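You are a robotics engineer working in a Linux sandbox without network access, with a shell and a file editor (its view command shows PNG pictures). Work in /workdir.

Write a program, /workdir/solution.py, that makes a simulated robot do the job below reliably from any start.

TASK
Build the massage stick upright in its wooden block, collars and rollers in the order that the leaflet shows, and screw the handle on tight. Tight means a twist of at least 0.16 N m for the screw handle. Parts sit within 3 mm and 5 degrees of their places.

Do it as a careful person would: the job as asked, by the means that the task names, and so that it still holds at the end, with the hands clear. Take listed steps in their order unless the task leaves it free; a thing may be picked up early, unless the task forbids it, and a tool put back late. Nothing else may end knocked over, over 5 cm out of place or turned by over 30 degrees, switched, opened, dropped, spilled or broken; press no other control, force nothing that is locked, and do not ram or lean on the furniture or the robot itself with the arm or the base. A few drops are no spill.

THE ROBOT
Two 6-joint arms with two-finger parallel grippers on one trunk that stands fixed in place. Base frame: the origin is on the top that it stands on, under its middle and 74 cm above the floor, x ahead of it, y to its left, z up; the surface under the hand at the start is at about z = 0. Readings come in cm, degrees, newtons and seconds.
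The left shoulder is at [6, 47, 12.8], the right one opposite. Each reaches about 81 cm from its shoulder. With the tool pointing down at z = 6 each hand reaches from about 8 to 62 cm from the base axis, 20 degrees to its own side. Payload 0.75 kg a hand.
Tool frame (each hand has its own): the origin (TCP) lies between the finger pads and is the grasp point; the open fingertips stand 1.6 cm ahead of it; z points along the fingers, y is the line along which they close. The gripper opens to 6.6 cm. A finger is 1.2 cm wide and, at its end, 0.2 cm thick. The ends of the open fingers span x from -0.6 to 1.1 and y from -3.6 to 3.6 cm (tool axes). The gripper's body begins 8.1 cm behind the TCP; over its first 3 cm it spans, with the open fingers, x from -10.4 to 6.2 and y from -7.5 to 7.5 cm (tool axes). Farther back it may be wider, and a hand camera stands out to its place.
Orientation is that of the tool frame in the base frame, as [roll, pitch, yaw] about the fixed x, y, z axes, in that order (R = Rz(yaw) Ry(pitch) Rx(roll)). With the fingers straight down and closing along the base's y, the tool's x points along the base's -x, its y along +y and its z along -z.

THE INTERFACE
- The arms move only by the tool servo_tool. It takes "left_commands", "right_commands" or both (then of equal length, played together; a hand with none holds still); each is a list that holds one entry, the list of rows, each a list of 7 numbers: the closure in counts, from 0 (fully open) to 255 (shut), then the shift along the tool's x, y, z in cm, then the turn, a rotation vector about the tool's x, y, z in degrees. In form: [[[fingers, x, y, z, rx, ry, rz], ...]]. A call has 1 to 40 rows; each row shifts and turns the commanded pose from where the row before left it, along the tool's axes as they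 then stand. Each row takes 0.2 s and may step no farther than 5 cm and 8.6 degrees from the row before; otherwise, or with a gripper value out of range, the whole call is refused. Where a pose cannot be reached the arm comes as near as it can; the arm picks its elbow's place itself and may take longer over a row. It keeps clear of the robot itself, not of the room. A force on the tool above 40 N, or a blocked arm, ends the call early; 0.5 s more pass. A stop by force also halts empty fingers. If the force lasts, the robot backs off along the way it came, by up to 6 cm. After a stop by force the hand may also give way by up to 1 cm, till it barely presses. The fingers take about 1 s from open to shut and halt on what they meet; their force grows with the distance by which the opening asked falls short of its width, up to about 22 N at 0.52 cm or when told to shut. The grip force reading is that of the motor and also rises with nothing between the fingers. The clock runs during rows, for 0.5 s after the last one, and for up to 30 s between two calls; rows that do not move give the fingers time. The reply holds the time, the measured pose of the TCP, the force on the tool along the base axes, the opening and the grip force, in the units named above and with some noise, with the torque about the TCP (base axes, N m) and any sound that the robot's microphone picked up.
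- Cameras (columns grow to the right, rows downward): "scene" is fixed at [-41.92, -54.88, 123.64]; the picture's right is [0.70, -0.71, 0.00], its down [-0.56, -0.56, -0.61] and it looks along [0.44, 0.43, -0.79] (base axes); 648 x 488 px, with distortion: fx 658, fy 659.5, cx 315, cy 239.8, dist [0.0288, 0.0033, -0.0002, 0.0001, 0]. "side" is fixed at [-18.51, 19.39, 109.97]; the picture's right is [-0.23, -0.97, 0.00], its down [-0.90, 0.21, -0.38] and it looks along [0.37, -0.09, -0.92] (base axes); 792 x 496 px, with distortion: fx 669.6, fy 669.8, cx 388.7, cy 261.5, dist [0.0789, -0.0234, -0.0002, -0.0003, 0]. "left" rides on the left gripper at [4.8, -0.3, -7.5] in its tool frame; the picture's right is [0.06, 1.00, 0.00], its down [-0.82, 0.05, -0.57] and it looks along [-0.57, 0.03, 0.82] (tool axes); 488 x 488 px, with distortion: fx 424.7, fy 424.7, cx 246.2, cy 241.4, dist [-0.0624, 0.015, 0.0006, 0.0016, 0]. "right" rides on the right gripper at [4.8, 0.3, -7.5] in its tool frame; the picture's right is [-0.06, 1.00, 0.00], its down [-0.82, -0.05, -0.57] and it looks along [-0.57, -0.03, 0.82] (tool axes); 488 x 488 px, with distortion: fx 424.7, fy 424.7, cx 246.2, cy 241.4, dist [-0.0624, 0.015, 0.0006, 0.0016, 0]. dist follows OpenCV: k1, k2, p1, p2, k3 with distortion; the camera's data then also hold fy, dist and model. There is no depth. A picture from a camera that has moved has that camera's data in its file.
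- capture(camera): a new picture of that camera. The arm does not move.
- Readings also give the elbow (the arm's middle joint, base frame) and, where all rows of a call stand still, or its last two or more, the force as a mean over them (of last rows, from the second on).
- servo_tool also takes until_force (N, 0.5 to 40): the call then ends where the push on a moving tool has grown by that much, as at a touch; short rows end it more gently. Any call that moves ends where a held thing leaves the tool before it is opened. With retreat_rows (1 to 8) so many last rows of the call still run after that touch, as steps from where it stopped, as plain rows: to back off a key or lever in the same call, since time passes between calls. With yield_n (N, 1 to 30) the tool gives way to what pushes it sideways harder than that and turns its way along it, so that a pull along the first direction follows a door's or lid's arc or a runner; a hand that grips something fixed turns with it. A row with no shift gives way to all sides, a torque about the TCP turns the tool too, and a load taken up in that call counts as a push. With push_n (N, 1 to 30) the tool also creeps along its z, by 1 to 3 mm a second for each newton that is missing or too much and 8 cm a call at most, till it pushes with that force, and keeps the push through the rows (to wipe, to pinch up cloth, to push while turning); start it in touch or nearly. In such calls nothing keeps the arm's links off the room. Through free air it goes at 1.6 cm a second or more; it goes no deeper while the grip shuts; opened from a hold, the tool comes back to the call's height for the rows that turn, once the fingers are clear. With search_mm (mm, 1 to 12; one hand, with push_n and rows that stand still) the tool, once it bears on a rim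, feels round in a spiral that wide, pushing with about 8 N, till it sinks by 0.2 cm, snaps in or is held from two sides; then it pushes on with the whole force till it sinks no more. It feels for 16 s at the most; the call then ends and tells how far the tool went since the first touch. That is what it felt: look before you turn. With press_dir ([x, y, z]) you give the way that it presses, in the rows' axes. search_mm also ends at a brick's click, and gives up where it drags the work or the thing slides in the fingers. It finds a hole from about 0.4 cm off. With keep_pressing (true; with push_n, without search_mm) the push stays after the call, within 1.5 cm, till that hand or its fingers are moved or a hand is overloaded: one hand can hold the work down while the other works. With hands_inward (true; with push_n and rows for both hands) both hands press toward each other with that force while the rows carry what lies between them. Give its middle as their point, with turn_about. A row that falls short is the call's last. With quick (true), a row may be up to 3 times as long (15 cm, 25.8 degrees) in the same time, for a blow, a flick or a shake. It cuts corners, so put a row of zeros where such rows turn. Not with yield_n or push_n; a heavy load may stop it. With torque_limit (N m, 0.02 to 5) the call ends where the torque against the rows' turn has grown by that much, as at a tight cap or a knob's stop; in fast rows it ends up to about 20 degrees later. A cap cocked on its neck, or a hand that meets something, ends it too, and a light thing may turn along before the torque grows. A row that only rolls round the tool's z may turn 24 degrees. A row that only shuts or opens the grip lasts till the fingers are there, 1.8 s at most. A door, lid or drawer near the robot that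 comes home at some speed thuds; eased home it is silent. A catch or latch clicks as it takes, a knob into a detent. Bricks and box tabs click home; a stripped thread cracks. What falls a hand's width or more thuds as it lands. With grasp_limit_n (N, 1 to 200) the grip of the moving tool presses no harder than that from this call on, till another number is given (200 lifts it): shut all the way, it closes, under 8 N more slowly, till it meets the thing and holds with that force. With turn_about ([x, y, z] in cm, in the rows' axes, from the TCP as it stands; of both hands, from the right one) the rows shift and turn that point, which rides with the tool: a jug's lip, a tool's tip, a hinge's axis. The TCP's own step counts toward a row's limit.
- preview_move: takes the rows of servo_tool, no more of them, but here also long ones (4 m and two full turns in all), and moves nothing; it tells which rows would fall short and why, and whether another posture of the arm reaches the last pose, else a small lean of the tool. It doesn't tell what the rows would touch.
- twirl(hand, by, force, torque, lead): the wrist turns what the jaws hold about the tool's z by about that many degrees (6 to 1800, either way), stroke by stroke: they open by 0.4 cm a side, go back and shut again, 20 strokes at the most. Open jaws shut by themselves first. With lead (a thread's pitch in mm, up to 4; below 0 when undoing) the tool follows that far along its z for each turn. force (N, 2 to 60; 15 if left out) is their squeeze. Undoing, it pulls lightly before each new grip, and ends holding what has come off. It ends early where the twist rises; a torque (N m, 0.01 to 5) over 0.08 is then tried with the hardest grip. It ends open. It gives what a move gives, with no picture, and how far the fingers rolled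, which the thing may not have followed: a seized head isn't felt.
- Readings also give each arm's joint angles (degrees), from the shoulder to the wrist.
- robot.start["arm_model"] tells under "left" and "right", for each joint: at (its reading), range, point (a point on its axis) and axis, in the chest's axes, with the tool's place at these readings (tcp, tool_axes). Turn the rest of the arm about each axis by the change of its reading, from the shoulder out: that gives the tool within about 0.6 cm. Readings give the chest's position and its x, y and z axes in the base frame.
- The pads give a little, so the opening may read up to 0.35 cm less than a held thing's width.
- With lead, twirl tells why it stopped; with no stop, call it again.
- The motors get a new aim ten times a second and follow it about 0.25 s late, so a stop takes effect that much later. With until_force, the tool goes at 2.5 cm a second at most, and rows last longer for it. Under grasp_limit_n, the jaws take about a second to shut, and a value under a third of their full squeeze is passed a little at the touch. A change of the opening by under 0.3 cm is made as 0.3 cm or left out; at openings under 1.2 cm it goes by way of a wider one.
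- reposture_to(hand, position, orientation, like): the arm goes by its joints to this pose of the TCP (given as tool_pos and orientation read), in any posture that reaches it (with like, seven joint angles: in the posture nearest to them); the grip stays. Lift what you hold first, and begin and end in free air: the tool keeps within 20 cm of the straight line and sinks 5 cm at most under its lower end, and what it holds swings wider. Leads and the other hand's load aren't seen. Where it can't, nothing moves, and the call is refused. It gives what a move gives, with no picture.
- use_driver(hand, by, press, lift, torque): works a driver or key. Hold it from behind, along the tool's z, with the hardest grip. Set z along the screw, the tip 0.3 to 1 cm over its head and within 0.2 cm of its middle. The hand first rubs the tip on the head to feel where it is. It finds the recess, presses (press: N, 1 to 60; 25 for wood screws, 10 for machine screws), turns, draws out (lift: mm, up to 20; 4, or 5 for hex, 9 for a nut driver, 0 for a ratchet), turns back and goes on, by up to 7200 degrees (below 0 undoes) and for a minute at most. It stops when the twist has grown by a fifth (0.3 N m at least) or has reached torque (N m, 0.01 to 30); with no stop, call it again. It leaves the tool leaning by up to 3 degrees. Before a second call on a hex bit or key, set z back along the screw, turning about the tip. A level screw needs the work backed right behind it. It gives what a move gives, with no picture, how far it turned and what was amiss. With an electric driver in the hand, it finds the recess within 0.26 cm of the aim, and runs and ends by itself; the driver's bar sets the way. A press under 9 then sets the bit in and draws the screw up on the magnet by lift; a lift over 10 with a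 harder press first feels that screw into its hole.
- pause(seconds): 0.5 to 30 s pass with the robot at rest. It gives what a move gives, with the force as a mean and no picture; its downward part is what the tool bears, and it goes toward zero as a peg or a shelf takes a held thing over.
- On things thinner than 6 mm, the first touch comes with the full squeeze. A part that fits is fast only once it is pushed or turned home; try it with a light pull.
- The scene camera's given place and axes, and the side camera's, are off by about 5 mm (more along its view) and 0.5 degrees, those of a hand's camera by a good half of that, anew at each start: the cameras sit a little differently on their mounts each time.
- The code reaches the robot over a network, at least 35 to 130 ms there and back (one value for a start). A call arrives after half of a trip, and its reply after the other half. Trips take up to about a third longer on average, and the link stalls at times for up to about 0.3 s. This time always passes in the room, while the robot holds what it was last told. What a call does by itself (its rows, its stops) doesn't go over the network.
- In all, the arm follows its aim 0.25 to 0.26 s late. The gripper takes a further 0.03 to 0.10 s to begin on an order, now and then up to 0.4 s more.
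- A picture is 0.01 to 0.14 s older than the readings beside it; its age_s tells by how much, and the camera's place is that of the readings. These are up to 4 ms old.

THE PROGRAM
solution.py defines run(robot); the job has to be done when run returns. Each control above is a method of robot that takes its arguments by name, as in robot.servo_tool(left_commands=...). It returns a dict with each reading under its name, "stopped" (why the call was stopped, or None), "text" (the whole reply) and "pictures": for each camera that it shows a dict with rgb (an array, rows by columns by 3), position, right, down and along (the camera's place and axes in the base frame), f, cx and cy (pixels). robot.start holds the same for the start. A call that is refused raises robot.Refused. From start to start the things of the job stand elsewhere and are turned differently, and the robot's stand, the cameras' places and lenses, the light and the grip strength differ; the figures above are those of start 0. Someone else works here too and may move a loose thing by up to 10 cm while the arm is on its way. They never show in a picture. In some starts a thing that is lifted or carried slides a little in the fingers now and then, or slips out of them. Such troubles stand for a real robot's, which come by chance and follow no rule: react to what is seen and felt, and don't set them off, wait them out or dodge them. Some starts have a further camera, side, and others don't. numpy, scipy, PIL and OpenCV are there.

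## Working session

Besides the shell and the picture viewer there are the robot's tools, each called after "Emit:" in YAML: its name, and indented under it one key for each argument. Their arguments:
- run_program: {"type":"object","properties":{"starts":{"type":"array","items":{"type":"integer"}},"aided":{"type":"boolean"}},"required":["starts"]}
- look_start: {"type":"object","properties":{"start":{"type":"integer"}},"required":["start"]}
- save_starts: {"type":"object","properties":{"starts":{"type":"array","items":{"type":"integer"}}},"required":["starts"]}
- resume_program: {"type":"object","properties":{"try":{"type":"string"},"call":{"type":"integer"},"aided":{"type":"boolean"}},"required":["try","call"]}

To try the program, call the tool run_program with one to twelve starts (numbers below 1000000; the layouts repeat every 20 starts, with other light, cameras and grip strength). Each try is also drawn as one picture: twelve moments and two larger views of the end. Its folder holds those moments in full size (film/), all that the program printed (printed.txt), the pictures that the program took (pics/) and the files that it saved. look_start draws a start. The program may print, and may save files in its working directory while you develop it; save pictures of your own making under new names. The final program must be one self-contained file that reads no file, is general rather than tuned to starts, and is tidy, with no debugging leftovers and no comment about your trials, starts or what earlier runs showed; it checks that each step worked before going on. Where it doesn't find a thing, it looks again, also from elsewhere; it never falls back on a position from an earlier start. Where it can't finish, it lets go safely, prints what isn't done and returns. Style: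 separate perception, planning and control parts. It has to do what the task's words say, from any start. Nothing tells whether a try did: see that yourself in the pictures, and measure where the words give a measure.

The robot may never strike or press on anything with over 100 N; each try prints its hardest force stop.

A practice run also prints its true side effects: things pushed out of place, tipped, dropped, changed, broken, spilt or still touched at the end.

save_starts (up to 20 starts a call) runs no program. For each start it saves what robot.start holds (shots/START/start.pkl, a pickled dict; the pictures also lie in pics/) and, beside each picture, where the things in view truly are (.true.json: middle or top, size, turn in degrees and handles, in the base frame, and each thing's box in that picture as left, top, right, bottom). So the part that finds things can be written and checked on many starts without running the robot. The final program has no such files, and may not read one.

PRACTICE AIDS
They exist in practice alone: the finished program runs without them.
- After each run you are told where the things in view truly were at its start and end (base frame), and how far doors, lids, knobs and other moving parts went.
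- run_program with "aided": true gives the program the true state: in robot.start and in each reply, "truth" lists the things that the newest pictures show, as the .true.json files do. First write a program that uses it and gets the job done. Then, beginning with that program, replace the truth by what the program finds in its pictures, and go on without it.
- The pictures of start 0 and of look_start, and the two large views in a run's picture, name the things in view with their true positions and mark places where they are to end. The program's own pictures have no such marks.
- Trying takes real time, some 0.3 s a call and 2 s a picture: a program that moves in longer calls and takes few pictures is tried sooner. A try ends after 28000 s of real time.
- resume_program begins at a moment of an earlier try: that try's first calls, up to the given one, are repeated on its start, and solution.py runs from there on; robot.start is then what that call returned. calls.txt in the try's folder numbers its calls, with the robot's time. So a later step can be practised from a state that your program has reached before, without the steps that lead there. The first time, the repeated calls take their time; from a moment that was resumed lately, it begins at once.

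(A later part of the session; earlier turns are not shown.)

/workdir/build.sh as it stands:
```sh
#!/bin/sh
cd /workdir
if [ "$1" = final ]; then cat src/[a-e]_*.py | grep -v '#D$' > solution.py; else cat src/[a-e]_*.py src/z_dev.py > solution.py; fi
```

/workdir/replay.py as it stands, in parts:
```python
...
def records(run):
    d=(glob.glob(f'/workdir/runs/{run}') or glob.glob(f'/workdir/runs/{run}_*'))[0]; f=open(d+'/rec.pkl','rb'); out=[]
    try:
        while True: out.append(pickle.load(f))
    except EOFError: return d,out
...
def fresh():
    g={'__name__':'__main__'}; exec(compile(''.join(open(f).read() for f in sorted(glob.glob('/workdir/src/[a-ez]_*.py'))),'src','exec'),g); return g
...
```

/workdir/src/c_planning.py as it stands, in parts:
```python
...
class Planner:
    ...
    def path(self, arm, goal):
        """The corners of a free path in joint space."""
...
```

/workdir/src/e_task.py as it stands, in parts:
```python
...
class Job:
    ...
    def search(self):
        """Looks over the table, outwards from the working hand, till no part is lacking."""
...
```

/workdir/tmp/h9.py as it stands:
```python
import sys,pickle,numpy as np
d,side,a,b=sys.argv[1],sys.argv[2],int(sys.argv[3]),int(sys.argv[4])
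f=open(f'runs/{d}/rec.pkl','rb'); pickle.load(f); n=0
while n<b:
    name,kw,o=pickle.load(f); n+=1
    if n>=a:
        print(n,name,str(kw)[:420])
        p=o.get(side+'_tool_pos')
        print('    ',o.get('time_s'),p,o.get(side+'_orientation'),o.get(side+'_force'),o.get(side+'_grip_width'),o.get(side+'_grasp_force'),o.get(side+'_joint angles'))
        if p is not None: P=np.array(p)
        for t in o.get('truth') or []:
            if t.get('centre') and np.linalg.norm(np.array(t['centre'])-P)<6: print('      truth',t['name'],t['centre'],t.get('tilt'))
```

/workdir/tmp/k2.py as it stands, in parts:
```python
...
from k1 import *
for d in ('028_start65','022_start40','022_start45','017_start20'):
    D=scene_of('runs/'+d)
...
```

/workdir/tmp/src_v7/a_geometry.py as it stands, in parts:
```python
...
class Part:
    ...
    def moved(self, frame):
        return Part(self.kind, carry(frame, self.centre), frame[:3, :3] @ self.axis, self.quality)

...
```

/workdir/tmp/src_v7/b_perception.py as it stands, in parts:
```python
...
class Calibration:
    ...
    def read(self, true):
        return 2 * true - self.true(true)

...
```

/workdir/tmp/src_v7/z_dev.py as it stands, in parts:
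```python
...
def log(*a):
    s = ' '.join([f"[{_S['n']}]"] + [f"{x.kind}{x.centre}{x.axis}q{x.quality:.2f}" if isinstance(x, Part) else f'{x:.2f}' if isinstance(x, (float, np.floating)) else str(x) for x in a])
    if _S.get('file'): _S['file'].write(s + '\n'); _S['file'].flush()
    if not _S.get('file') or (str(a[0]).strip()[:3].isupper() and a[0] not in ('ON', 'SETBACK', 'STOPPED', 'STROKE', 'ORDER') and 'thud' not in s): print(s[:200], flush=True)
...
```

```bash
cd /workdir && sed -i "s/for d in ('028_start65','022_start40','022_start45','017_start20'):/for d in ():/" tmp/k2.py && timeout 570 python3 tmp/k2.py; cat > tmp/k3.py <<'E'
"""fit_load on recorded views."""
import sys; sys.path.insert(0,'/workdir')
from rebuild import *
from replay import records
np.set_printoptions(suppress=True,precision=2,linewidth=200)
G=fresh(); G['seen_view']=lambda v:None; G['log']=lambda *a:None
def views(run):
    d,rec=records(run); f=open(d+'/views.pkl','rb'); out={}
    try:
        while True:
            n,frame,wood,clear,tool,D=pickle.load(f)
            if n and D['load']: out[n]=(list(rec[n][2]['pictures'].values())[0],frame,wood,clear,tool,D)
    except EOFError: return out
def mk(e):
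    p,frame,wood,clear,tool,D=e; v=G['View'](p,frame,wood); v.clear=np.unpackbits(clear)[:v.clear.size].reshape(v.clear.shape); v.tool=tool
    return v,G['Part'](*D['load']).moved(tool),D
if __name__=='__main__':
    V=views('033_start76')
    for n in (211,213,216):
        v,load,D=mk(V[n]); pad=G['carry'](v.tool,G['PAD'])
        sw=lambda p,a,c:p.moved(G['pivoted'](np.eye(4),G['rotation'](a*v.tool[:3,1]),c))
        for a in range(-80,81,20):
            f=G['fit_part'](v,sw(load,a,pad)); l=f.moved(np.linalg.inv(v.tool)); print(n,a,l.centre,l.axis,round(f.quality,2),round(G['bore_merit'](v,f),2), max((round(G['bore_merit'](v,sw(f,b,f.centre)),2),a+b) for b in range(-80,81,2)))
E
python3 tmp/k3.py
```

```text
211 -80 [ 0.66  0.13 -0.22] [ 0.96 -0.    0.28] 0.49 0.11 (0.62, -144)
211 -60 [-0.3  -0.07  1.14] [ 1.   -0.   -0.07] 0.62 0.14 (0.49, 4)
211 -40 [-0.87  0.05  1.91] [ 0.91 -0.   -0.4 ] 0.34 0.16 (0.58, 26)
211 -20 [-0.68 -0.02  0.99] [ 0.72 -0.   -0.69] 0.28 0.44 (0.58, 14)
211 0 [-0.37  0.04  1.21] [ 0.44 -0.   -0.9 ] 0.16 0.43 (0.59, 28)
211 20 [-0.87  0.22  1.78] [ 0.11  0.   -0.99] 0.21 0.56 (0.59, 26)
211 40 [-0.66  0.02  1.28] [-0.24  0.   -0.97] 0.28 0.33 (0.61, 20)
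211 60 [-0.26 -0.24  0.35] [-0.56 -0.   -0.83] 0.63 0.2 (0.63, 14)
211 80 [ 0.12 -0.14  0.31] [-0.81 -0.   -0.59] 0.55 0.1 (0.62, 26)
213 -80 [ 0.57  0.15 -0.11] [0.96 0.   0.28] 0.4 0.09 (0.71, -144)
213 -60 [-0.3  -0.    1.12] [ 1.    0.   -0.07] 0.48 0.12 (0.59, 14)
213 -40 [-0.85  0.03  1.91] [ 0.91  0.   -0.4 ] 0.27 0.28 (0.64, 26)
213 -20 [-0.89  0.18  1.58] [ 0.72 -0.   -0.69] 0.28 0.51 (0.69, 18)
213 0 [-0.85  0.21  1.8 ] [ 0.44 -0.   -0.9 ] 0.24 0.55 (0.65, 26)
213 20 [-0.96  0.23  1.89] [ 0.11 -0.   -0.99] 0.26 0.65 (0.66, 24)
213 40 [-0.68  0.05  1.36] [-0.24 -0.   -0.97] 0.3 0.39 (0.68, 22)
213 60 [-0.27 -0.21  0.41] [-0.56 -0.   -0.83] 0.63 0.26 (0.68, 14)
213 80 [ 0.11 -0.19  0.3 ] [-0.81 -0.   -0.59] 0.53 0.15 (0.68, 20)
216 -80 [ 0.6   0.15 -0.15] [ 0.96 -0.    0.28] 0.47 0.08 (0.67, -146)
216 -60 [-0.32  0.07  1.11] [ 1.   -0.   -0.07] 0.47 0.14 (0.59, 20)
216 -40 [-0.92  0.08  1.96] [ 0.91 -0.   -0.4 ] 0.29 0.31 (0.63, 26)
216 -20 [-0.88  0.24  1.53] [ 0.72 -0.   -0.69] 0.27 0.51 (0.65, 18)
216 0 [-0.25  0.02  1.16] [ 0.44  0.   -0.9 ] 0.21 0.52 (0.63, 32)
216 20 [-0.35  0.06  1.26] [ 0.11  0.   -0.99] 0.26 0.58 (0.63, 30)
216 40 [-0.78  0.05  1.38] [-0.24  0.   -0.97] 0.32 0.36 (0.66, 18)
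216 60 [-0.28 -0.24  0.39] [-0.56  0.   -0.83] 0.6 0.23 (0.67, 16)
216 80 [ 0.11 -0.15  0.3 ] [-0.81  0.   -0.59] 0.61 0.14 (0.68, 24)Traceback (most recent call last):
  File "/workdir/tmp/k2.py", line 17, in <module>
    p=Part(kind,np.array([6,47,G['HALF'][kind]])+r*towards(az),UP); x=attempt(p,[p]); out.append(x[0] if not isinstance(x,str) else x.replace('FETCH, other grasps',''))
                                                                      ~~~~~~~^^^^^^^
  File "/workdir/tmp/k1.py", line 23, in attempt
    park(); sc.parts=parts; F=j.planner.fetchings([p])
                              ~~~~~~~~~~~~~~~~~~~^^^^^
  File "src", line 1130, in fetchings
  File "src", line 1114, in mountings
TypeError: unsupported operand type(s) for -: 'NoneType' and 'float'
```

```bash
cd /workdir && sed -i "s/^for d in ():/setup(scene_of('runs\/033_start75'))\nfor d in ():/" tmp/k2.py && timeout 570 python3 tmp/k2.py; ./build.sh
```

```text
collar 11.8 [6, 6, 6, 6, 6, 5, 5, 6, 6, 6, 6, 6]
collar 12.2 [9, 10, 10, 10, 10, 8, 8, 10, 10, 10, 10, 10]
smooth 12.2 [5, 6, 6, 6, 6, 5, 5, 6, 6, 6, 6, 6]
smooth 12.6 [8, 10, 10, 9, 8, 7, 7, 8, 8, 8, 9, 10]
```

Emit:
run_program:
  starts: [80,82,85,91,95,96]
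  aided: true

```text
start 80: the program ran to its end; ended at 961 s after 640 calls; force stops 0; side effects: none; picture: runs/037_start80/film.png
truly, at the start (base frame, cm): end collar middle [38.4, -13.8, 0.5], turned 105.0 degrees; knobbly roller middle [15.4, 31.5, 1.2], turned 176.0 degrees; smooth roller middle [28.8, -5.5, 1.2], turned 106.0 degrees; ribbed roller middle [0.8, 28.0, 1.2], turned 111.0 degrees; ribbed roller middle [17.0, -14.5, 1.2], turned 128.0 degrees; smooth roller middle [24.4, 5.5, 1.2], turned 12.0 degrees; knobbly roller middle [12.1, -24.2, 1.2], turned 117.0 degrees; end collar middle [-4.4, 20.4, 0.5], turned -7.0 degrees; screw handle middle [13.9, -35.9, 1.7], turned 169.0 degrees; leaflet middle [45.6, 22.0, 13.3], turned -98.0 degrees
truly, at the end (base frame, cm): end collar middle [13.5, 5.0, 26.1], turned 45.0 degrees; knobbly roller middle [13.4, 5.0, 12.4], turned 77.0 degrees; smooth roller middle [13.4, 5.0, 14.8], turned 63.0 degrees; ribbed roller middle [13.5, 4.9, 17.2], turned -100.0 degrees; ribbed roller middle [13.5, 5.0, 19.6], turned -18.0 degrees; smooth roller middle [13.5, 5.0, 22.0], turned -27.0 degrees; knobbly roller middle [13.5, 5.0, 24.4], turned -43.0 degrees; end collar middle [13.4, 5.0, 10.7], turned -88.0 degrees; screw handle middle [13.5, 5.0, 31.5], turned -78.0 degrees; leaflet middle [45.6, 22.0, 13.3], turned -98.0 degrees; handled rod middle [13.5, 5.0, 14.6], turned -96.0 degrees
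Trying again: the handle had to be laid elsewhere.
[418]    GAP 0.90 [13.15  4.85 27.4 ] [([13.4, 4.9, 32.2], -71.0, 0)]
[632] TURNED 2132.91 True
[638] GAP 0.15 [([13.5, 5.0, 31.5], -78.0, 0)] [([13.5, 5.0, 14.6], -96.0, 0)]
Built: collar, knobbly, smooth, ribbed, ribbed, smooth, knobbly, collar, handle. The handle is tight, at 0.43 N m.
[640] END real 2155.22 cpu 86.09

start 82: the program ran to its end; ended at 928 s after 614 calls; force stops 0; side effects: none; picture: runs/037_start82/film.png
truly, at the start (base frame, cm): end collar middle [29.8, -3.9, 0.5], turned -162.0 degrees; knobbly roller middle [-1.9, 31.0, 1.2], turned 47.0 degrees; smooth roller middle [12.5, -35.8, 1.2], turned -161.0 degrees; ribbed roller middle [12.1, 19.0, 1.2], turned 145.0 degrees; ribbed roller middle [24.9, -19.8, 1.2], turned -69.0 degrees; smooth roller middle [22.9, 22.1, 1.2], turned 166.0 degrees; knobbly roller middle [0.4, -21.2, 1.2], turned 110.0 degrees; end collar middle [23.4, 15.3, 0.5], turned 61.0 degrees; screw handle middle [14.1, -21.9, 1.7], turned 133.0 degrees; leaflet middle [42.6, 24.7, 13.3], turned -77.0 degrees
truly, at the end (base frame, cm): end collar middle [13.5, 4.9, 10.7], turned 79.0 degrees; knobbly roller middle [13.6, 5.0, 24.4], turned 146.0 degrees; smooth roller middle [13.6, 5.0, 22.0], turned 51.0 degrees; ribbed roller middle [13.5, 5.0, 19.6], turned 147.0 degrees; ribbed roller middle [13.6, 4.9, 17.2], turned 138.0 degrees; smooth roller middle [13.5, 5.0, 14.8], turned -114.0 degrees; knobbly roller middle [13.5, 4.9, 12.4], turned -29.0 degrees; end collar middle [13.6, 5.0, 26.1], turned 38.0 degrees; screw handle middle [13.6, 5.0, 31.5], turned -64.0 degrees; leaflet middle [42.6, 24.7, 13.3], turned -77.0 degrees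; handled rod middle [13.6, 5.0, 14.6], turned -111.0 degrees
Trying again: the collar is no longer where it was.
[53]   AGAIN collar[24.89 -8.6   0.5 ][0. 0. 1.]q0.49
[387]    GAP 0.90 [13.09  4.98 27.43] [([13.4, 5.0, 32.2], -43.0, 0)]
[606] TURNED 2186.10 True
[612] GAP 0.15 [([13.6, 5.0, 31.5], -64.0, 0)] [([13.6, 5.0, 14.6], -111.0, 0)]
Built: collar, knobbly, smooth, ribbed, ribbed, smooth, knobbly, collar, handle. The handle is tight, at 0.21 N m.
[614] END real 2226.11 cpu 80.27

start 85: the program ran to its end; ended at 1029 s after 742 calls; force stops 0; side effects: none; picture: runs/037_start85/film.png
truly, at the start (base frame, cm): end collar middle [20.2, -13.0, 0.5], turned -9.0 degrees; knobbly roller middle [22.7, 21.2, 1.2], turned -91.0 degrees; smooth roller middle [9.9, -12.3, 1.2], turned 179.0 degrees; ribbed roller middle [1.0, 24.2, 1.2], turned -125.0 degrees; ribbed roller middle [18.1, -1.8, 1.2], turned 77.0 degrees; smooth roller middle [26.1, 8.0, 1.2], turned -19.0 degrees; knobbly roller middle [10.3, -25.9, 1.2], turned 109.0 degrees; end collar middle [23.7, 39.9, 0.5], turned -117.0 degrees; screw handle middle [11.2, -33.3, 1.7], turned 2.0 degrees; leaflet middle [46.7, 25.0, 13.3], turned -97.0 degrees
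truly, at the end (base frame, cm): end collar middle [13.6, 10.1, 26.1], turned -125.0 degrees; knobbly roller middle [13.5, 10.0, 12.4], turned -112.0 degrees; smooth roller middle [13.6, 10.1, 22.0], turned 41.0 degrees; ribbed roller middle [13.6, 10.1, 17.2], turned -81.0 degrees; ribbed roller middle [13.6, 10.0, 19.6], turned 81.0 degrees; smooth roller middle [13.6, 10.1, 14.8], turned -26.0 degrees; knobbly roller middle [13.6, 10.1, 24.4], turned -68.0 degrees; end collar middle [13.6, 10.0, 10.7], turned 79.0 degrees; screw handle middle [13.6, 10.0, 31.5], turned 62.0 degrees; leaflet middle [46.7, 25.0, 13.3], turned -97.0 degrees; handled rod middle [13.6, 10.0, 14.6], turned -108.0 degrees; wooden block middle [13.5, 10.0, 2.3], turned -90.0 degrees
Trying again: the ribbed is no longer where it was.
[208]   AGAIN ribbed[25.73  1.6   1.2 ][0. 0. 1.]q1.00
Trying again: the right arm was stopped: stopped in row 3 (right hand): the held thing left the tool; the commanded pose is now the measured one.
[372]   AGAIN handle[  8.53 -34.65   1.65][ 1.    0.02 -0.  ]q0.91
Trying again: the handle had to be laid elsewhere.
Trying again: the right arm was stopped: stopped in row 3 (right hand): the held thing left the tool; the commanded pose is now the measured one.
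[417]   AGAIN handle[24.82 -1.85  1.65][ 0.85 -0.53  0.  ]q1.00
[460]    GAP 1.05 [13.7   9.91 27.56] [([13.6, 9.8, 32.4], 81.0, 0)]
[734] TURNED 2188.11 True
[740] GAP 0.18 [([13.6, 10.0, 31.5], 62.0, 0)] [([13.6, 10.0, 14.6], -108.0, 0)]
Built: collar, knobbly, smooth, ribbed, ribbed, smooth, knobbly, collar, handle. The handle is tight, at 0.30 N m.
[742] END real 2329.11 cpu 92.24

start 91: the program ran to its end; ended at 958 s after 687 calls; force stops 0; side effects: none; picture: runs/037_start91/film.png
truly, at the start (base frame, cm): end collar middle [16.4, -18.2, 0.5], turned 73.0 degrees; knobbly roller middle [17.8, 37.0, 1.2], turned 78.0 degrees; smooth roller middle [6.7, -30.3, 1.2], turned 110.0 degrees; ribbed roller middle [-1.0, 23.4, 1.2], turned 64.0 degrees; ribbed roller middle [3.4, -16.3, 1.2], turned -109.0 degrees; smooth roller middle [22.3, -5.3, 1.2], turned -63.0 degrees; knobbly roller middle [26.2, -22.2, 1.2], turned 107.0 degrees; end collar middle [12.9, 26.5, 0.5], turned -26.0 degrees; screw handle middle [12.4, -8.7, 1.7], turned -95.0 degrees; leaflet middle [41.2, 36.2, 13.3], turned -86.0 degrees
truly, at the end (base frame, cm): end collar middle [13.4, 9.9, 26.1], turned -14.0 degrees; knobbly roller middle [13.5, 9.9, 12.4], turned -70.0 degrees; smooth roller middle [13.4, 9.9, 22.0], turned -68.0 degrees; ribbed roller middle [13.5, 9.9, 17.2], turned 110.0 degrees; ribbed roller middle [13.5, 9.9, 19.6], turned 4.0 degrees; smooth roller middle [13.5, 9.9, 14.8], turned -28.0 degrees; knobbly roller middle [13.4, 9.9, 24.4], turned -53.0 degrees; end collar middle [13.5, 10.0, 10.7], turned 38.0 degrees; screw handle middle [13.5, 10.0, 31.5], turned -60.0 degrees; leaflet middle [41.2, 36.2, 13.3], turned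 -86.0 degrees; handled rod middle [13.5, 10.0, 14.6], turned -98.0 degrees; wooden block middle [13.5, 9.9, 2.3], turned -90.0 degrees
[401]    GAP 0.85 [13.3   9.84 27.2 ] [([13.3, 9.9, 32.2], -52.0, 0)]
[679] TURNED 2157.82 True
[685] GAP 0.15 [([13.5, 10.0, 31.5], -60.0, 0)] [([13.5, 10.0, 14.6], -98.0, 0)]
Built: collar, knobbly, smooth, ribbed, ribbed, smooth, knobbly, collar, handle. The handle is tight, at 0.24 N m.
[687] END real 2141.86 cpu 75.50

start 95: the program ran to its end; ended at 891 s after 568 calls; force stops 0; side effects: none; picture: runs/037_start95/film.png
truly, at the start (base frame, cm): end collar middle [19.4, 15.1, 0.5], turned 33.0 degrees; knobbly roller middle [7.7, 23.9, 1.2], turned 46.0 degrees; smooth roller middle [32.9, -30.8, 1.2], turned -40.0 degrees; ribbed roller middle [5.2, 34.2, 1.2], turned 78.0 degrees; ribbed roller middle [0.9, -34.6, 1.2], turned 42.0 degrees; smooth roller middle [-1.0, 12.2, 1.2], turned -44.0 degrees; knobbly roller middle [23.5, -14.1, 1.2], turned 33.0 degrees; end collar middle [23.8, -1.9, 0.5], turned -76.0 degrees; screw handle middle [17.9, -24.0, 1.7], turned 92.0 degrees; leaflet middle [43.1, 16.4, 13.3], turned -84.0 degrees; handled rod middle [13.5, 0.0, 14.6], turned -90.0 degrees
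truly, at the end (base frame, cm): end collar middle [13.4, 0.2, 10.7], turned 121.0 degrees; knobbly roller middle [13.4, 0.2, 12.4], turned 150.0 degrees; smooth roller middle [13.4, 0.2, 14.8], turned -149.0 degrees; ribbed roller middle [13.4, 0.2, 17.2], turned -136.0 degrees; ribbed roller middle [13.4, 0.2, 19.6], turned -126.0 degrees; smooth roller middle [13.4, 0.2, 22.0], turned -158.0 degrees; knobbly roller middle [13.4, 0.2, 24.4], turned -84.0 degrees; end collar middle [13.4, 0.2, 26.1], turned -82.0 degrees; screw handle middle [13.4, 0.2, 31.5], turned -67.0 degrees; leaflet middle [43.1, 16.4, 13.3], turned -84.0 degrees
Trying again: the smooth is no longer where it was.
[380]    GAP 0.85 [13.53 -0.01 27.19] [([13.4, -0.1, 32.2], -55.0, 0)]
[560] TURNED 2164.05 True
[566] GAP 0.13 [([13.4, 0.2, 31.5], -67.0, 0)] [([13.4, 0.2, 14.6], -103.0, 0)]
Built: collar, knobbly, smooth, ribbed, ribbed, smooth, knobbly, collar, handle. The handle is tight, at 0.36 N m.
[568] END real 1880.80 cpu 83.93

start 96: the program ran to its end; ended at 944 s after 616 calls; force stops 0; side effects: none; picture: runs/037_start96/film.png
truly, at the start (base frame, cm): end collar middle [30.4, -3.7, 0.5], turned 39.0 degrees; knobbly roller middle [18.1, 22.1, 1.2], turned 100.0 degrees; smooth roller middle [20.6, -32.5, 1.2], turned -42.0 degrees; ribbed roller middle [18.4, 44.1, 1.2], turned -131.0 degrees; ribbed roller middle [0.9, 16.9, 1.2], turned -43.0 degrees; smooth roller middle [5.5, 28.5, 1.2], turned 35.0 degrees; knobbly roller middle [6.5, -18.6, 1.2], turned -131.0 degrees; end collar middle [21.7, 33.7, 0.5], turned -49.0 degrees; screw handle middle [25.9, 6.3, 1.7], turned 49.0 degrees; handled rod middle [13.5, 10.0, 14.6], turned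 -90.0 degrees; wooden block middle [13.5, 10.0, 2.3], turned -90.0 degrees; leaflet middle [43.2, 34.4, 13.3], turned -89.0 degrees
truly, at the end (base frame, cm): end collar middle [13.5, 9.8, 26.1], turned 72.0 degrees; knobbly roller middle [13.6, 9.9, 12.4], turned 100.0 degrees; smooth roller middle [13.5, 9.8, 22.0], turned 147.0 degrees; ribbed roller middle [13.6, 9.9, 19.6], turned -90.0 degrees; ribbed roller middle [13.6, 9.9, 17.2], turned -96.0 degrees; smooth roller middle [13.6, 9.9, 14.8], turned 78.0 degrees; knobbly roller middle [13.6, 9.8, 24.4], turned 69.0 degrees; end collar middle [13.5, 9.9, 10.7], turned 157.0 degrees; screw handle middle [13.5, 9.9, 31.5], turned 125.0 degrees; leaflet middle [43.2, 34.4, 13.3], turned -89.0 degrees; handled rod middle [13.5, 9.9, 14.6], turned -103.0 degrees; wooden block middle [13.5, 9.8, 2.3], turned -90.0 degrees
Trying again: the smooth is no longer where it was.
[132]   AGAIN smooth[12.67 25.36  1.2 ][0. 0. 1.]q1.00
[399]    GAP 0.85 [13.   10.01 27.45] [([13.6, 10.1, 32.2], 137.0, 0)]
[608] TURNED 2187.93 True
[614] GAP 0.18 [([13.5, 9.9, 31.5], 125.0, 0)] [([13.5, 9.9, 14.6], -103.0, 0)]
Built: collar, knobbly, smooth, ribbed, ribbed, smooth, knobbly, collar, handle. The handle is tight, at 0.42 N m.
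[616] END real 2237.33 cpu 84.04
```

```bash
cd /workdir && awk -F'[][]' '$2>=356 && $2<=436' runs/037_start85/log.txt | grep -v creep | cut -c1-200; python3 tmp/h9.py 037_start85 right 366 370 | cut -c1-260;  python3 tmp/h9.py 037_start85 right 410 415 | cut -c1-260
```

```text
[356]     on stack 0.97 [ 0.1   0.09 -0.08] True True
[356] ON collar
[357]     admits [  9.78 -32.89   2.82] [-0.46  0.41 -0.79] every row is in reach
[357]   fetch right handle[ 10.4  -33.4    1.65][ 1.    0.03 -0.  ]q0.86 2.36
[358]     travel right [ 14.2  -29.6    9.94] [  54.   11.  114.   10.   92. -124.] miss [ 0.26 -0.28 -0.23]
[359]     pick handle[ 10.37 -33.24   1.66][ 1.    0.02 -0.  ]q0.94 [-0.05  0.16  0.  ]
[360]       settle [-0.06  0.07 -0.23] [ 0.09  0.99 -0.21  0.18 -0.03  0.25]
[361]     pick handle[ 10.38 -33.22   1.67][ 1.    0.02 -0.  ]q0.87 [ 0.    0.01 -0.  ]
[367]     grip 2.88
[367]     lifting 0.85 2.32 [0.75 1.3  1.  ]
[369] STOPPED stopped in row 3 (right hand): the held thing left the tool; the commanded pose is now the measured one
[369] SETBACK the right arm was stopped: stopped in row 3 (right hand): the held thing left the tool; the commanded pose is now the measured one
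[371]     travel right [ 27.12 -34.97  25.93] [  30.  -11.   95.   -0.   96. -144.] miss [ 0.07 -0.13  0.64]
[372]   search [  9.24 -31.62   1.  ] 209 ['handle?']
[372]   AGAIN handle[  8.53 -34.65   1.65][ 1.    0.02 -0.  ]q0.91
[373]     travel right [ 22.71 -34.85  20.85] [  36.  -18.  110.   -0.   88. -147.] miss [-0.27  0.09 -0.61]
[375]     travel left [24.28 36.44 35.69] [-30. -22.  85.   0. 100.  -0.] miss [-0.09 -0.01  0.21]
[376]     travel right [ 24.28 -36.44  35.68] [ 30. -22.  85.  -0. 100.   0.] miss [-0.   -0.15  0.56]
[377]     admits [ 12.03 -34.09   2.81] [-0.65  0.41 -0.65] every row is in reach
[378]     travel right [ 18.36 -31.4    8.62] [  39.   22.  109.   12.   97. -135.] miss [-0.64 -0.07 -0.72]
[379]     pick handle[  8.46 -34.65   1.51][1.   0.03 0.  ]q0.86 [0.23 0.07 0.  ]
[380]       settle [ 0.1  -0.1   0.02] [-0.22 -0.13  0.02 -0.24  0.   -0.02]
[381]     pick handle[  8.69 -34.59   1.65][1.   0.03 0.  ]q0.94 [-0.03  0.    0.  ]
[387]     grip 2.85
[387]     lifting -0.14 1.35 [0.  1.5 1. ]
[390]     travel right [28.92 -4.69  9.28] [  45.   45.   66.   42.   85. -115.] miss [ 0.17  0.08 -0.48]
[391]       settle [-0.37 -0.38 -0.56] [-0.02 -0.02  1.34  0.08 -0.3  -0.51]
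[392]       settle [-0.01 -0.03  0.12] [-0.03 -0.11 -0.02  0.01  0.19  0.41]
[400] SETBACK the handle had to be laid elsewhere
[401]     admits [25.77 -2.57  2.32] [-0.5   0.   -0.87] every row is in reach
[401]   fetch right handle[26.6  -3.05  1.65][ 0.86 -0.51 -0.  ]q0.90 6.10
[402]     travel right [29.65 -4.85 10.11] [  49.   42.   64.   30.   81. -107.] miss [-0.17 -0.05 -0.46]
[403]     pick handle[26.12 -2.77  1.47][ 0.86 -0.5  -0.  ]q0.99 [-0.33  0.2   0.  ]
[404]       settle [-0.33 -0.02 -1.04] [-0.01  1.47 -0.07  0.87  0.36 -0.44]
[405]       settle [-0.01 -0.02  0.04] [-0.    0.08 -0.23 -0.1   0.37 -0.18]
[406]     pick handle[25.96 -2.72  1.48][ 0.86 -0.5  -0.  ]q0.88 [-0.14  0.03  0.  ]
[412]     grip 2.85
[412]     lifting 4.51 5.64 [0. 0. 1.]
[414] STOPPED stopped in row 3 (right hand): the held thing left the tool; the commanded pose is now the measured one
[414] SETBACK the right arm was stopped: stopped in row 3 (right hand): the held thing left the tool; the commanded pose is now the measured one
[416]     travel right [ 36.46 -20.64  25.93] [ 41.  20.  61.  -0.  99. -83.] miss [-0.15 -0.23  0.91]
[417]   search [27.54 -4.79  1.  ] 208 ['handle?']
[417]   AGAIN handle[24.82 -1.85  1.65][ 0.85 -0.53  0.  ]q1.00
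[418]     travel right [ 33.78 -12.84  20.85] [ 51.  27.  61.  -0.  92. -83.] miss [ 0.08  0.31 -1.33]
[420]     admits [24.04 -1.45  2.32] [-0.5   0.   -0.87] every row is in reach
[420]   fetch right handle[24.86 -1.95  1.65][ 0.85 -0.52  0.  ]q1.00 6.47
[421]     travel right [27.87 -3.8  10.11] [  51.   41.   66.   30.   79. -105.] miss [-0.38  0.07  0.04]
[422]     pick handle[24.64 -1.73  1.47][ 0.86 -0.52  0.  ]q0.98 [-0.07  0.13  0.  ]
[423]       settle [ 0.03 -0.26 -0.08] [-0.16 -0.18  0.44 -0.15  0.01  0.25]
[424]     pick handle[24.69 -1.8   1.51][ 0.86 -0.52  0.  ]q0.92 [ 0.03 -0.06  0.  ]
[430]     grip 2.85
[430]     lifting 2.99 4.44 [0. 0. 1.]
[433]     load handle[ 1.23 -0.03  0.18][ 0.88  0.   -0.47]q0.90 was [ 1.14  0.   -0.01] err[-0.08 -0.15 -0.23] tilt 93
[434]     travel right [11.33 12.88 34.1 ] [ 72.  44.  25.  44.  77. 128.] miss [ 0.56  0.6  -1.27]
[435]       settle [-0.07 -0.01  0.09] [-0.02 -0.01  0.    0.36  0.01 -0.15]
[436]     load handle[ 1.23 -0.02  0.17][ 0.88  0.01 -0.47]q0.98 was [ 1.23 -0.03  0.18] err[ 0.2   0.13 -0.17] tilt 8
[436]     stud [13.66 10.01 28.  ] [ 0.03 -0.03  0.  ] 0.68
366 servo_tool {'right_commands': [[[62, -0.017, 0.01, 0.219, -0.072, 0.024, -0.128], [62, -0.02, 0.012, 0.22, -0.077, 0.016, -0.126]]]}
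     491.2 [10.31, -32.36, 2.19] [156.1, 24.9, -6.6] [0.8, 1.1, 1.1] 4.97 0.1 [59.5, 2.1, 0.0, 140.4, 11.4, 70.2, -126.4]
      truth screw handle [11.2, -33.3, 1.7] 92
367 servo_tool {'right_commands': [[[255, 0.003, -0.002, -0.001, 0.005, 0.009, -0.002], [255, 0.0, 0.0, 0.0, -0.0, -0.0, 0.0], [255, 0.0, 0.0, 0.0, -0.0, -0.0, 0.0]]]}
     492.8 [10.29, -32.5, 2.19] [156.0, 25.1, -6.2] [0.5, 0.6, 0.0] 2.88 23.8 [59.5, 2.1, 0.0, 140.5, 11.3, 70.3, -126.8]
      truth screw handle [11.2, -33.2, 1.7] 92
368 servo_tool {'right_commands': [[[255, 0.086, -0.804, -1.609, 0.018, 0.013, 0.112]]]}
     493.5 [10.82, -31.58, 3.01] [155.8, 25.1, -6.6] [-1.3, -1.0, 0.6] 2.88 23.3 [59.4, 2.2, 0.0, 137.9, 11.2, 72.9, -126.0]
      truth screw handle [11.7, -32.3, 2.5] 92
369 servo_tool {'right_commands': [[[255, -0.689, 0.52, -1.485, 0.039, 0.066, 0.064], [255, -0.692, 0.519, -1.486, 0.039, 0.049, 0.067], [255, -0.693, 0.517, -1.488, 0.044, 0.042, 0.067]]]}
     495.0 [10.91, -31.11, 7.91] [154.9, 25.6, -7.0] [-0.3, 0.2, -2.7] 0.0 16.2 [59.6, -4.1, 0.0, 133.2, 11.0, 84.7, -123.6]
370 servo_tool {'right_commands': [[[0, 0.003, -0.002, -0.001, 0.004, 0.009, -0.001], [0, 0.0, 0.0, -0.0, 0.0, -0.0, 0.0], [0, 0.0, 0.0, -0.0, 0.0, -0.0, 0.0]]]}
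     496.9 [10.9, -31.1, 7.9] [154.8, 25.5, -7.2] [0.2, -0.3, 0.2] 6.6 0.1 [59.6, -4.1, 0.0, 133.2, 11.0, 84.7, -123.4]
410 servo_tool {'right_commands': [[[62, -0.012, 0.017, 0.23, 0.017, 0.031, -0.028], [62, -0.015, 0.02, 0.231, 0.009, 0.023, -0.025], [62, -0.015, 0.02, 0.231, 0.009, 0.023, -0.025]]]}
     550.4 [25.14, -1.74, 2.38] [-176.7, 27.1, -25.8] [0.8, 0.4, 1.1] 5.0 0.0 [56.4, 34.4, 0.0, 83.5, 30.1, 65.7, -110.6]
      truth screw handle [26.3, -2.6, 1.7] 92
411 servo_tool {'right_commands': [[[62, -0.018, 0.002, 0.209, 0.02, 0.04, -0.052], [62, -0.021, 0.005, 0.21, 0.013, 0.032, -0.049]]]}
     551.5 [24.84, -1.61, 1.96] [-176.8, 26.9, -25.5] [0.5, -0.4, 1.0] 5.0 0.0 [56.8, 34.9, 0.0, 83.5, 30.0, 65.2, -110.7]
      truth screw handle [26.3, -2.6, 1.7] 92
412 servo_tool {'right_commands': [[[255, 0.003, -0.003, -0.001, 0.007, 0.008, -0.003], [255, 0.0, 0.0, 0.0, 0.0, -0.0, 0.0], [255, 0.0, 0.0, 0.0, 0.0, -0.0, 0.0]]]}
     553.0 [24.83, -1.62, 1.86] [-176.7, 26.8, -25.4] [0.4, 1.2, 0.9] 2.85 23.6 [56.8, 34.9, 0.0, 83.8, 30.1, 65.0, -110.9]
      truth screw handle [26.3, -2.6, 1.7] 92
413 servo_tool {'right_commands': [[[255, -0.451, -0.06, -0.889, 0.037, -0.001, 0.04]]]}
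     553.8 [24.62, -1.84, 1.91] [-177.8, 27.1, -25.9] [0.1, 0.7, -2.4] 2.85 24.0 [56.8, 34.8, 0.0, 83.8, 30.0, 65.9, -110.3]
      truth screw handle [26.0, -2.9, 1.7] 93
414 servo_tool {'right_commands': [[[255, -0.879, -0.18, -1.77, 0.358, 0.08, -0.067], [255, -0.88, -0.19, -1.77, 0.352, 0.068, -0.059], [255, -0.879, -0.203, -1.77, 0.354, 0.064, -0.055]]]}
     555.1 [24.78, -1.73, 7.15] [-177.6, 26.8, -26.4] [0.5, 0.9, -2.8] 0.0 13.1 [56.8, 30.4, 0.0, 80.4, 28.3, 72.1, -105.8]
      truth screw handle [24.9, -1.7, 1.7] 92
415 servo_tool {'right_commands': [[[0, 0.003, -0.003, -0.001, 0.008, 0.008, -0.003], [0, -0.0, -0.0, 0.0, -0.0, 0.0, -0.0], [0, -0.0, -0.0, 0.0, -0.0, 0.0, -0.0]]]}
     557.0 [24.74, -1.73, 7.2] [-177.5, 26.8, -26.4] [-1.0, -1.2, -0.5] 6.6 0.0 [56.9, 30.4, 0.0, 80.4, 28.4, 72.1, -105.8]
      truth screw handle [24.9, -1.7, 1.7] 92
```

```bash
cd /workdir && cat > tmp/k4.py <<'E'
import glob,re
picks={}; 
for d in sorted(glob.glob('runs/0[1-9]*_start*')):
    try: L=open(d+'/log.txt').read().split('\n')
    except: continue
    kind=None; g=None; ev=[]; k=0
    for l in L:
        m=re.search(r' pick (\w+)\[',l)
        if m: kind=m[1]
        if '  grip ' in l and kind: g=int(l[1:l.index(']')]); picks[kind]=picks.get(kind,0)+1; k+=1
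        if 'STOPPED' in l and 'left the tool' in l: ev.append((kind,k,int(l[1:l.index(']')])-g,re.search(r'row \d+',l)[0] if 'row' in l else ''))
        if 'SETBACK' in l and ('swung' in l or 'slid' in l): ev.append((kind,k,'swung'))
    if ev: print(d,ev)
print(picks)
E
python3 tmp/k4.py; cat tmp/h6.py | head -30
```

```text
runs/017_start25 [('smooth', 3, 2, 'row 9')]
runs/017_start27 [('collar', 1, 2, 'row 5')]
runs/017_start29 [('collar', 8, 2, 'row 22')]
runs/021_start2002 [('collar', 2, 3, 'row 13')]
runs/023_start41 [('knobbly', 2, 'swung')]
runs/023_start42 [('smooth', 6, 'swung')]
runs/023_start44 [('collar', 8, 3, 'row 18')]
runs/023_start46 [('knobbly', 2, 3, 'row 15')]
runs/025_start50 [('smooth', 3, 3, 'row 13')]
runs/025_start55 [('knobbly', 2, 'swung'), ('ribbed', 4, 'swung'), ('ribbed', 5, 'swung')]
runs/032_start71 [('collar', 1, 3, 'row 19'), ('ribbed', 5, 3, 'row 10'), ('knobbly', 9, 3, 'row 16')]
runs/033_start74 [('handle', 9, 'swung'), ('handle', 9, 3, 'row 1')]
runs/033_start75 [('ribbed', 4, 'swung'), ('ribbed', 5, 'swung')]
runs/037_start85 [('handle', 9, 2, 'row 3'), ('handle', 11, 2, 'row 3')]
{'collar': 109, 'knobbly': 114, 'smooth': 109, 'ribbed': 107, 'handle': 62}
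import sys,pickle; sys.path.insert(0,'/workdir')
import numpy as np
from scipy.spatial.transform import Rotation as R
np.set_printoptions(suppress=True,precision=1,linewidth=200)
for d in sys.argv[1:]:
    f=open(d+'/rec.pkl','rb'); prev=pickle.load(f); n=0; show=0
    while n<700:
        try: name,kw,o=pickle.load(f)
        except EOFError: break
        n+=1
        if o.get('stopped') and 'left the tool' in o['stopped']:
            side='left' if 'left_commands' in kw else 'right'; rows=kw[side+'_commands'][0]
            p=np.array(prev[side+'_tool_pos']); M=R.from_euler('xyz',prev[side+'_orientation'],True).as_matrix(); print(d,n,o['stopped'][:40],'end',o[side+'_tool_pos'],[l for l in o['text'].split('\n') if 'heard' in l])
            for k,r in enumerate(rows):
                p=p+M@r[1:4]; M=M@R.from_rotvec(r[4:],True).as_matrix(); print('   ',k+1,p,'tilt',round(np.degrees(np.arctan2(M[2,0],-M[2,2]))),'lean',round(np.degrees(np.arcsin(M[2,1]))))
            show=2
        if show and o.get('truth'): show-=1; print(n,[(t['name'],t['centre']) for t in o['truth']])
        if name=='servo_tool': prev=o
```

```bash
cd /workdir && mkdir -p tmp/src_v8 && cp src/*.py tmp/src_v8/ && ./build.sh final && python3 tmp/unused.py && python3 -c "import solution" && grep -n -E "log\(|truth|#D|open\(" solution.py; cp solution.py tmp/sol_038_final.py; md5sum solution.py
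```

```text
UNDEFINED ask {'refusal'}
UNDEFINED build {'setback'}
UNDEFINED run {'setback'}
1870 lines; longest 120
260:    red, blue = np.log(rgb[:, 0] / rgb[:, 1]), np.log(rgb[:, 2] / rgb[:, 1])
292:        red, blue = np.log(r / self.grey), np.log(b / self.grey)
603:    across, along = np.gradient(sample(np.log(view.tint), pixels), 0.025, axis=(0, 1))
624:    _, green, blue = sample(np.log(view.tint), view.project(fronts[:, None] + heights[:, None] * UP)).mean(0).T
7be1b52a7f0ec242deda2148fa9d162d  solution.py
```

Emit:
run_program:
  starts: [101,102,103,104,105,106]

```text
start 101: the program ran to its end; ended at 926 s after 629 calls; force stops 0; side effects: none; picture: runs/038_start101/film.png
truly, at the start (base frame, cm): end collar middle [3.9, 13.0, 0.5], turned -55.0 degrees; knobbly roller middle [-2.9, 28.9, 1.2], turned 17.0 degrees; smooth roller middle [25.1, -7.8, 1.2], turned -16.0 degrees; ribbed roller middle [12.8, 18.1, 1.2], turned -96.0 degrees; ribbed roller middle [27.6, 8.7, 1.2], turned 119.0 degrees; smooth roller middle [7.3, 28.6, 1.2], turned 178.0 degrees; knobbly roller middle [2.3, -31.0, 1.2], turned 158.0 degrees; end collar middle [19.5, 28.2, 0.5], turned -143.0 degrees; screw handle middle [17.4, -12.7, 1.7], turned -130.0 degrees; handled rod middle [13.5, 5.0, 14.6], turned -90.0 degrees; wooden block middle [13.5, 5.0, 2.3], turned -90.0 degrees; leaflet middle [44.6, 32.4, 13.3], turned -82.0 degrees
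truly, at the end (base frame, cm): end collar middle [13.4, 5.0, 26.1], turned 97.0 degrees; knobbly roller middle [13.4, 5.0, 12.4], turned -70.0 degrees; smooth roller middle [13.5, 5.0, 22.0], turned -121.0 degrees; ribbed roller middle [13.4, 5.0, 19.6], turned -78.0 degrees; ribbed roller middle [13.4, 4.9, 17.2], turned 105.0 degrees; smooth roller middle [13.5, 5.0, 14.8], turned 89.0 degrees; knobbly roller middle [13.4, 5.0, 24.4], turned -29.0 degrees; end collar middle [13.5, 5.0, 10.7], turned 61.0 degrees; screw handle middle [13.4, 5.0, 31.5], turned -53.0 degrees; leaflet middle [44.6, 32.4, 13.3], turned -82.0 degrees; handled rod middle [13.4, 5.0, 14.6], turned -94.0 degrees
Trying again: the left arm was stopped: stopped in row 20 (left hand): the held thing left the tool; the commanded pose is now the measured one.
Trying again: the handle is no longer where it was.
Built: collar, knobbly, smooth, ribbed, ribbed, smooth, knobbly, collar, handle. The handle is tight, at 0.22 N m.

start 102: the program ran to its end; ended at 903 s after 608 calls; force stops 0; side effects: none; picture: runs/038_start102/film.png
truly, at the start (base frame, cm): end collar middle [29.8, -3.9, 0.5], turned -162.0 degrees; knobbly roller middle [-1.9, 31.0, 1.2], turned 47.0 degrees; smooth roller middle [12.5, -35.8, 1.2], turned -161.0 degrees; ribbed roller middle [12.0, 19.0, 1.2], turned 145.0 degrees; ribbed roller middle [24.9, -19.8, 1.2], turned -69.0 degrees; smooth roller middle [22.9, 22.1, 1.2], turned 166.0 degrees; knobbly roller middle [0.4, -21.2, 1.2], turned 110.0 degrees; end collar middle [23.4, 15.3, 0.5], turned 61.0 degrees; screw handle middle [14.1, -21.9, 1.7], turned 133.0 degrees; leaflet middle [42.6, 24.7, 13.3], turned -77.0 degrees
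truly, at the end (base frame, cm): end collar middle [13.5, 4.9, 10.7], turned 153.0 degrees; knobbly roller middle [13.4, 5.0, 12.4], turned 121.0 degrees; smooth roller middle [13.4, 4.9, 22.0], turned -4.0 degrees; ribbed roller middle [13.5, 4.9, 17.2], turned 104.0 degrees; ribbed roller middle [13.5, 5.0, 19.6], turned -172.0 degrees; smooth roller middle [13.4, 5.0, 14.8], turned 32.0 degrees; knobbly roller middle [13.4, 5.0, 24.4], turned -155.0 degrees; end collar middle [13.4, 4.9, 26.1], turned 44.0 degrees; screw handle middle [13.4, 5.0, 31.5], turned -58.0 degrees; leaflet middle [42.6, 24.7, 13.3], turned -77.0 degrees; handled rod middle [13.4, 5.0, 14.6], turned -102.0 degrees
Built: collar, knobbly, smooth, ribbed, ribbed, smooth, knobbly, collar, handle. The handle is tight, at 0.23 N m.

start 103: the program ran to its end; ended at 879 s after 557 calls; force stops 0; side effects: none; picture: runs/038_start103/film.png
truly, at the start (base frame, cm): end collar middle [34.3, -25.6, 0.5], turned -76.0 degrees; knobbly roller middle [27.2, 9.1, 1.2], turned -162.0 degrees; smooth roller middle [11.5, -12.4, 1.2], turned 176.0 degrees; ribbed roller middle [10.3, 32.7, 1.2], turned 167.0 degrees; ribbed roller middle [18.9, 12.5, 1.2], turned -125.0 degrees; smooth roller middle [1.7, 10.1, 1.2], turned -14.0 degrees; knobbly roller middle [9.4, -24.5, 1.2], turned -17.0 degrees; end collar middle [27.4, 32.5, 0.5], turned -109.0 degrees; screw handle middle [21.6, -9.5, 1.7], turned -151.0 degrees; leaflet middle [46.3, 14.1, 13.3], turned -101.0 degrees
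truly, at the end (base frame, cm): end collar middle [13.4, 0.0, 26.1], turned -157.0 degrees; knobbly roller middle [13.4, 0.0, 12.4], turned 148.0 degrees; smooth roller middle [13.5, 0.0, 22.0], turned -95.0 degrees; ribbed roller middle [13.5, 0.0, 19.6], turned -88.0 degrees; ribbed roller middle [13.5, 0.0, 17.2], turned -104.0 degrees; smooth roller middle [13.5, 0.0, 14.8], turned -7.0 degrees; knobbly roller middle [13.5, 0.0, 24.4], turned -163.0 degrees; end collar middle [13.4, 0.0, 10.7], turned 116.0 degrees; screw handle middle [13.5, 0.1, 31.5], turned -57.0 degrees; leaflet middle [46.3, 14.1, 13.3], turned -101.0 degrees
Built: collar, knobbly, smooth, ribbed, ribbed, smooth, knobbly, collar, handle. The handle is tight, at 0.45 N m.

start 104: the program ran to its end; ended at 950 s after 675 calls; force stops 0; side effects: none; picture: runs/038_start104/film.png
truly, at the start (base frame, cm): end collar middle [17.7, -22.5, 0.5], turned 114.0 degrees; knobbly roller middle [24.5, 19.6, 1.2], turned 59.0 degrees; smooth roller middle [14.8, -1.2, 1.2], turned -149.0 degrees; ribbed roller middle [21.4, 41.9, 1.2], turned -26.0 degrees; ribbed roller middle [22.0, -9.7, 1.2], turned -53.0 degrees; smooth roller middle [13.0, 29.2, 1.2], turned 69.0 degrees; knobbly roller middle [5.1, -30.9, 1.2], turned 129.0 degrees; end collar middle [5.6, 22.9, 0.5], turned -118.0 degrees; screw handle middle [8.3, -21.0, 1.7], turned -161.0 degrees; leaflet middle [43.2, 31.5, 13.3], turned -99.0 degrees
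truly, at the end (base frame, cm): end collar middle [13.4, 10.0, 26.1], turned -22.0 degrees; knobbly roller middle [13.4, 10.0, 12.4], turned -4.0 degrees; smooth roller middle [13.4, 10.0, 22.0], turned 165.0 degrees; ribbed roller middle [13.4, 10.0, 17.2], turned 170.0 degrees; ribbed roller middle [13.4, 10.0, 19.6], turned -39.0 degrees; smooth roller middle [13.3, 10.0, 14.8], turned -12.0 degrees; knobbly roller middle [13.4, 10.0, 24.4], turned -107.0 degrees; end collar middle [13.4, 10.0, 10.7], turned -164.0 degrees; screw handle middle [13.4, 10.0, 31.5], turned -74.0 degrees; leaflet middle [43.2, 31.5, 13.3], turned -99.0 degrees; handled rod middle [13.4, 10.0, 14.6], turned -108.0 degrees; wooden block middle [13.4, 10.0, 2.3], turned -90.0 degrees
Trying again: there is no room to take the handle that way.
Built: collar, knobbly, smooth, ribbed, ribbed, smooth, knobbly, collar, handle. The handle is tight, at 0.24 N m.

start 105: the program ran to its end; ended at 652 s after 449 calls; force stops 0; side effects: none; picture: runs/038_start105/film.png
truly, at the start (base frame, cm): end collar middle [20.2, -13.0, 0.5], turned -9.0 degrees; knobbly roller middle [22.7, 21.2, 1.2], turned -91.0 degrees; smooth roller middle [9.9, -12.3, 1.2], turned 179.0 degrees; ribbed roller middle [1.0, 24.2, 1.2], turned -125.0 degrees; ribbed roller middle [18.1, -1.8, 1.2], turned 77.0 degrees; smooth roller middle [26.1, 8.0, 1.2], turned -19.0 degrees; knobbly roller middle [10.3, -25.9, 1.2], turned 109.0 degrees; end collar middle [23.7, 39.9, 0.5], turned -117.0 degrees; screw handle middle [11.2, -33.3, 1.7], turned 2.0 degrees; leaflet middle [46.7, 25.0, 13.3], turned -97.0 degrees
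truly, at the end (base frame, cm): end collar middle [13.5, 10.0, 26.1], turned -105.0 degrees; knobbly roller middle [13.5, 10.0, 12.4], turned -96.0 degrees; smooth roller middle [13.5, 10.0, 22.0], turned 79.0 degrees; ribbed roller middle [13.5, 10.0, 17.2], turned -61.0 degrees; ribbed roller middle [13.5, 10.0, 19.6], turned 51.0 degrees; smooth roller middle [13.6, 10.0, 14.8], turned -8.0 degrees; knobbly roller middle [13.5, 9.9, 24.4], turned -50.0 degrees; end collar middle [13.6, 10.0, 10.7], turned 92.0 degrees; screw handle middle [8.4, -35.0, 1.7], turned -98.0 degrees; leaflet middle [46.7, 25.0, 13.3], turned -97.0 degrees; handled rod middle [13.5, 10.0, 14.6], turned -90.0 degrees; wooden block middle [13.5, 10.0, 2.3], turned -90.0 degrees
Trying again: the smooth is no longer where it was.
Trying again: the rod is out of reach.
Trying again: the right arm was stopped: stopped in row 1 (right hand): the held thing left the tool; the commanded pose is now the measured one.
Trying again: no handle is in sight and in reach.
Trying again: no handle is in sight and in reach.
Trying again: no handle is in sight and in reach.
Trying again: no handle is in sight and in reach.
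Trying again: no handle is in sight and in reach.
Trying again: no handle is in sight and in reach.
Trying again: no handle is in sight and in reach.
Trying again: no handle is in sight and in reach.
Trying again: no handle is in sight and in reach.
Trying again: no handle is in sight and in reach.
Trying again: no handle is in sight and in reach.
Trying again: no handle is in sight and in reach.
Trying again: no handle is in sight and in reach.
Trying again: no handle is in sight and in reach.
Not done: no handle is in sight and in reach. On the rod: collar, knobbly, smooth, ribbed, ribbed, smooth, knobbly, collar. The handle is not tight.

start 106: the program ran to its end; ended at 923 s after 670 calls; force stops 0; side effects: none; picture: runs/038_start106/film.png
truly, at the start (base frame, cm): end collar middle [9.3, -15.8, 0.5], turned 76.0 degrees; knobbly roller middle [19.3, 32.3, 1.2], turned -70.0 degrees; smooth roller middle [17.7, -3.4, 1.2], turned -2.0 degrees; ribbed roller middle [12.7, 31.1, 1.2], turned -175.0 degrees; ribbed roller middle [22.7, -31.8, 1.2], turned -177.0 degrees; smooth roller middle [-0.9, 31.4, 1.2], turned -53.0 degrees; knobbly roller middle [9.5, -25.3, 1.2], turned 11.0 degrees; end collar middle [1.2, 8.6, 0.5], turned -157.0 degrees; screw handle middle [10.9, -9.7, 1.7], turned -2.0 degrees; leaflet middle [38.8, 27.8, 13.3], turned -95.0 degrees
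truly, at the end (base frame, cm): end collar middle [13.3, 10.0, 26.1], turned 37.0 degrees; knobbly roller middle [13.3, 10.1, 12.4], turned -160.0 degrees; smooth roller middle [13.3, 10.0, 22.0], turned 44.0 degrees; ribbed roller middle [13.3, 10.1, 17.2], turned -98.0 degrees; ribbed roller middle [13.3, 10.0, 19.6], turned 44.0 degrees; smooth roller middle [13.3, 10.1, 14.8], turned 74.0 degrees; knobbly roller middle [13.3, 10.0, 24.4], turned -129.0 degrees; end collar middle [13.3, 10.1, 10.7], turned -164.0 degrees; screw handle middle [13.3, 10.1, 31.5], turned -71.0 degrees; leaflet middle [38.8, 27.8, 13.3], turned -95.0 degrees; handled rod middle [13.3, 10.1, 14.6], turned -111.0 degrees; wooden block middle [13.4, 10.1, 2.3], turned -91.0 degrees
Built: collar, knobbly, smooth, ribbed, ribbed, smooth, knobbly, collar, handle. The handle is tight, at 0.30 N m.
```

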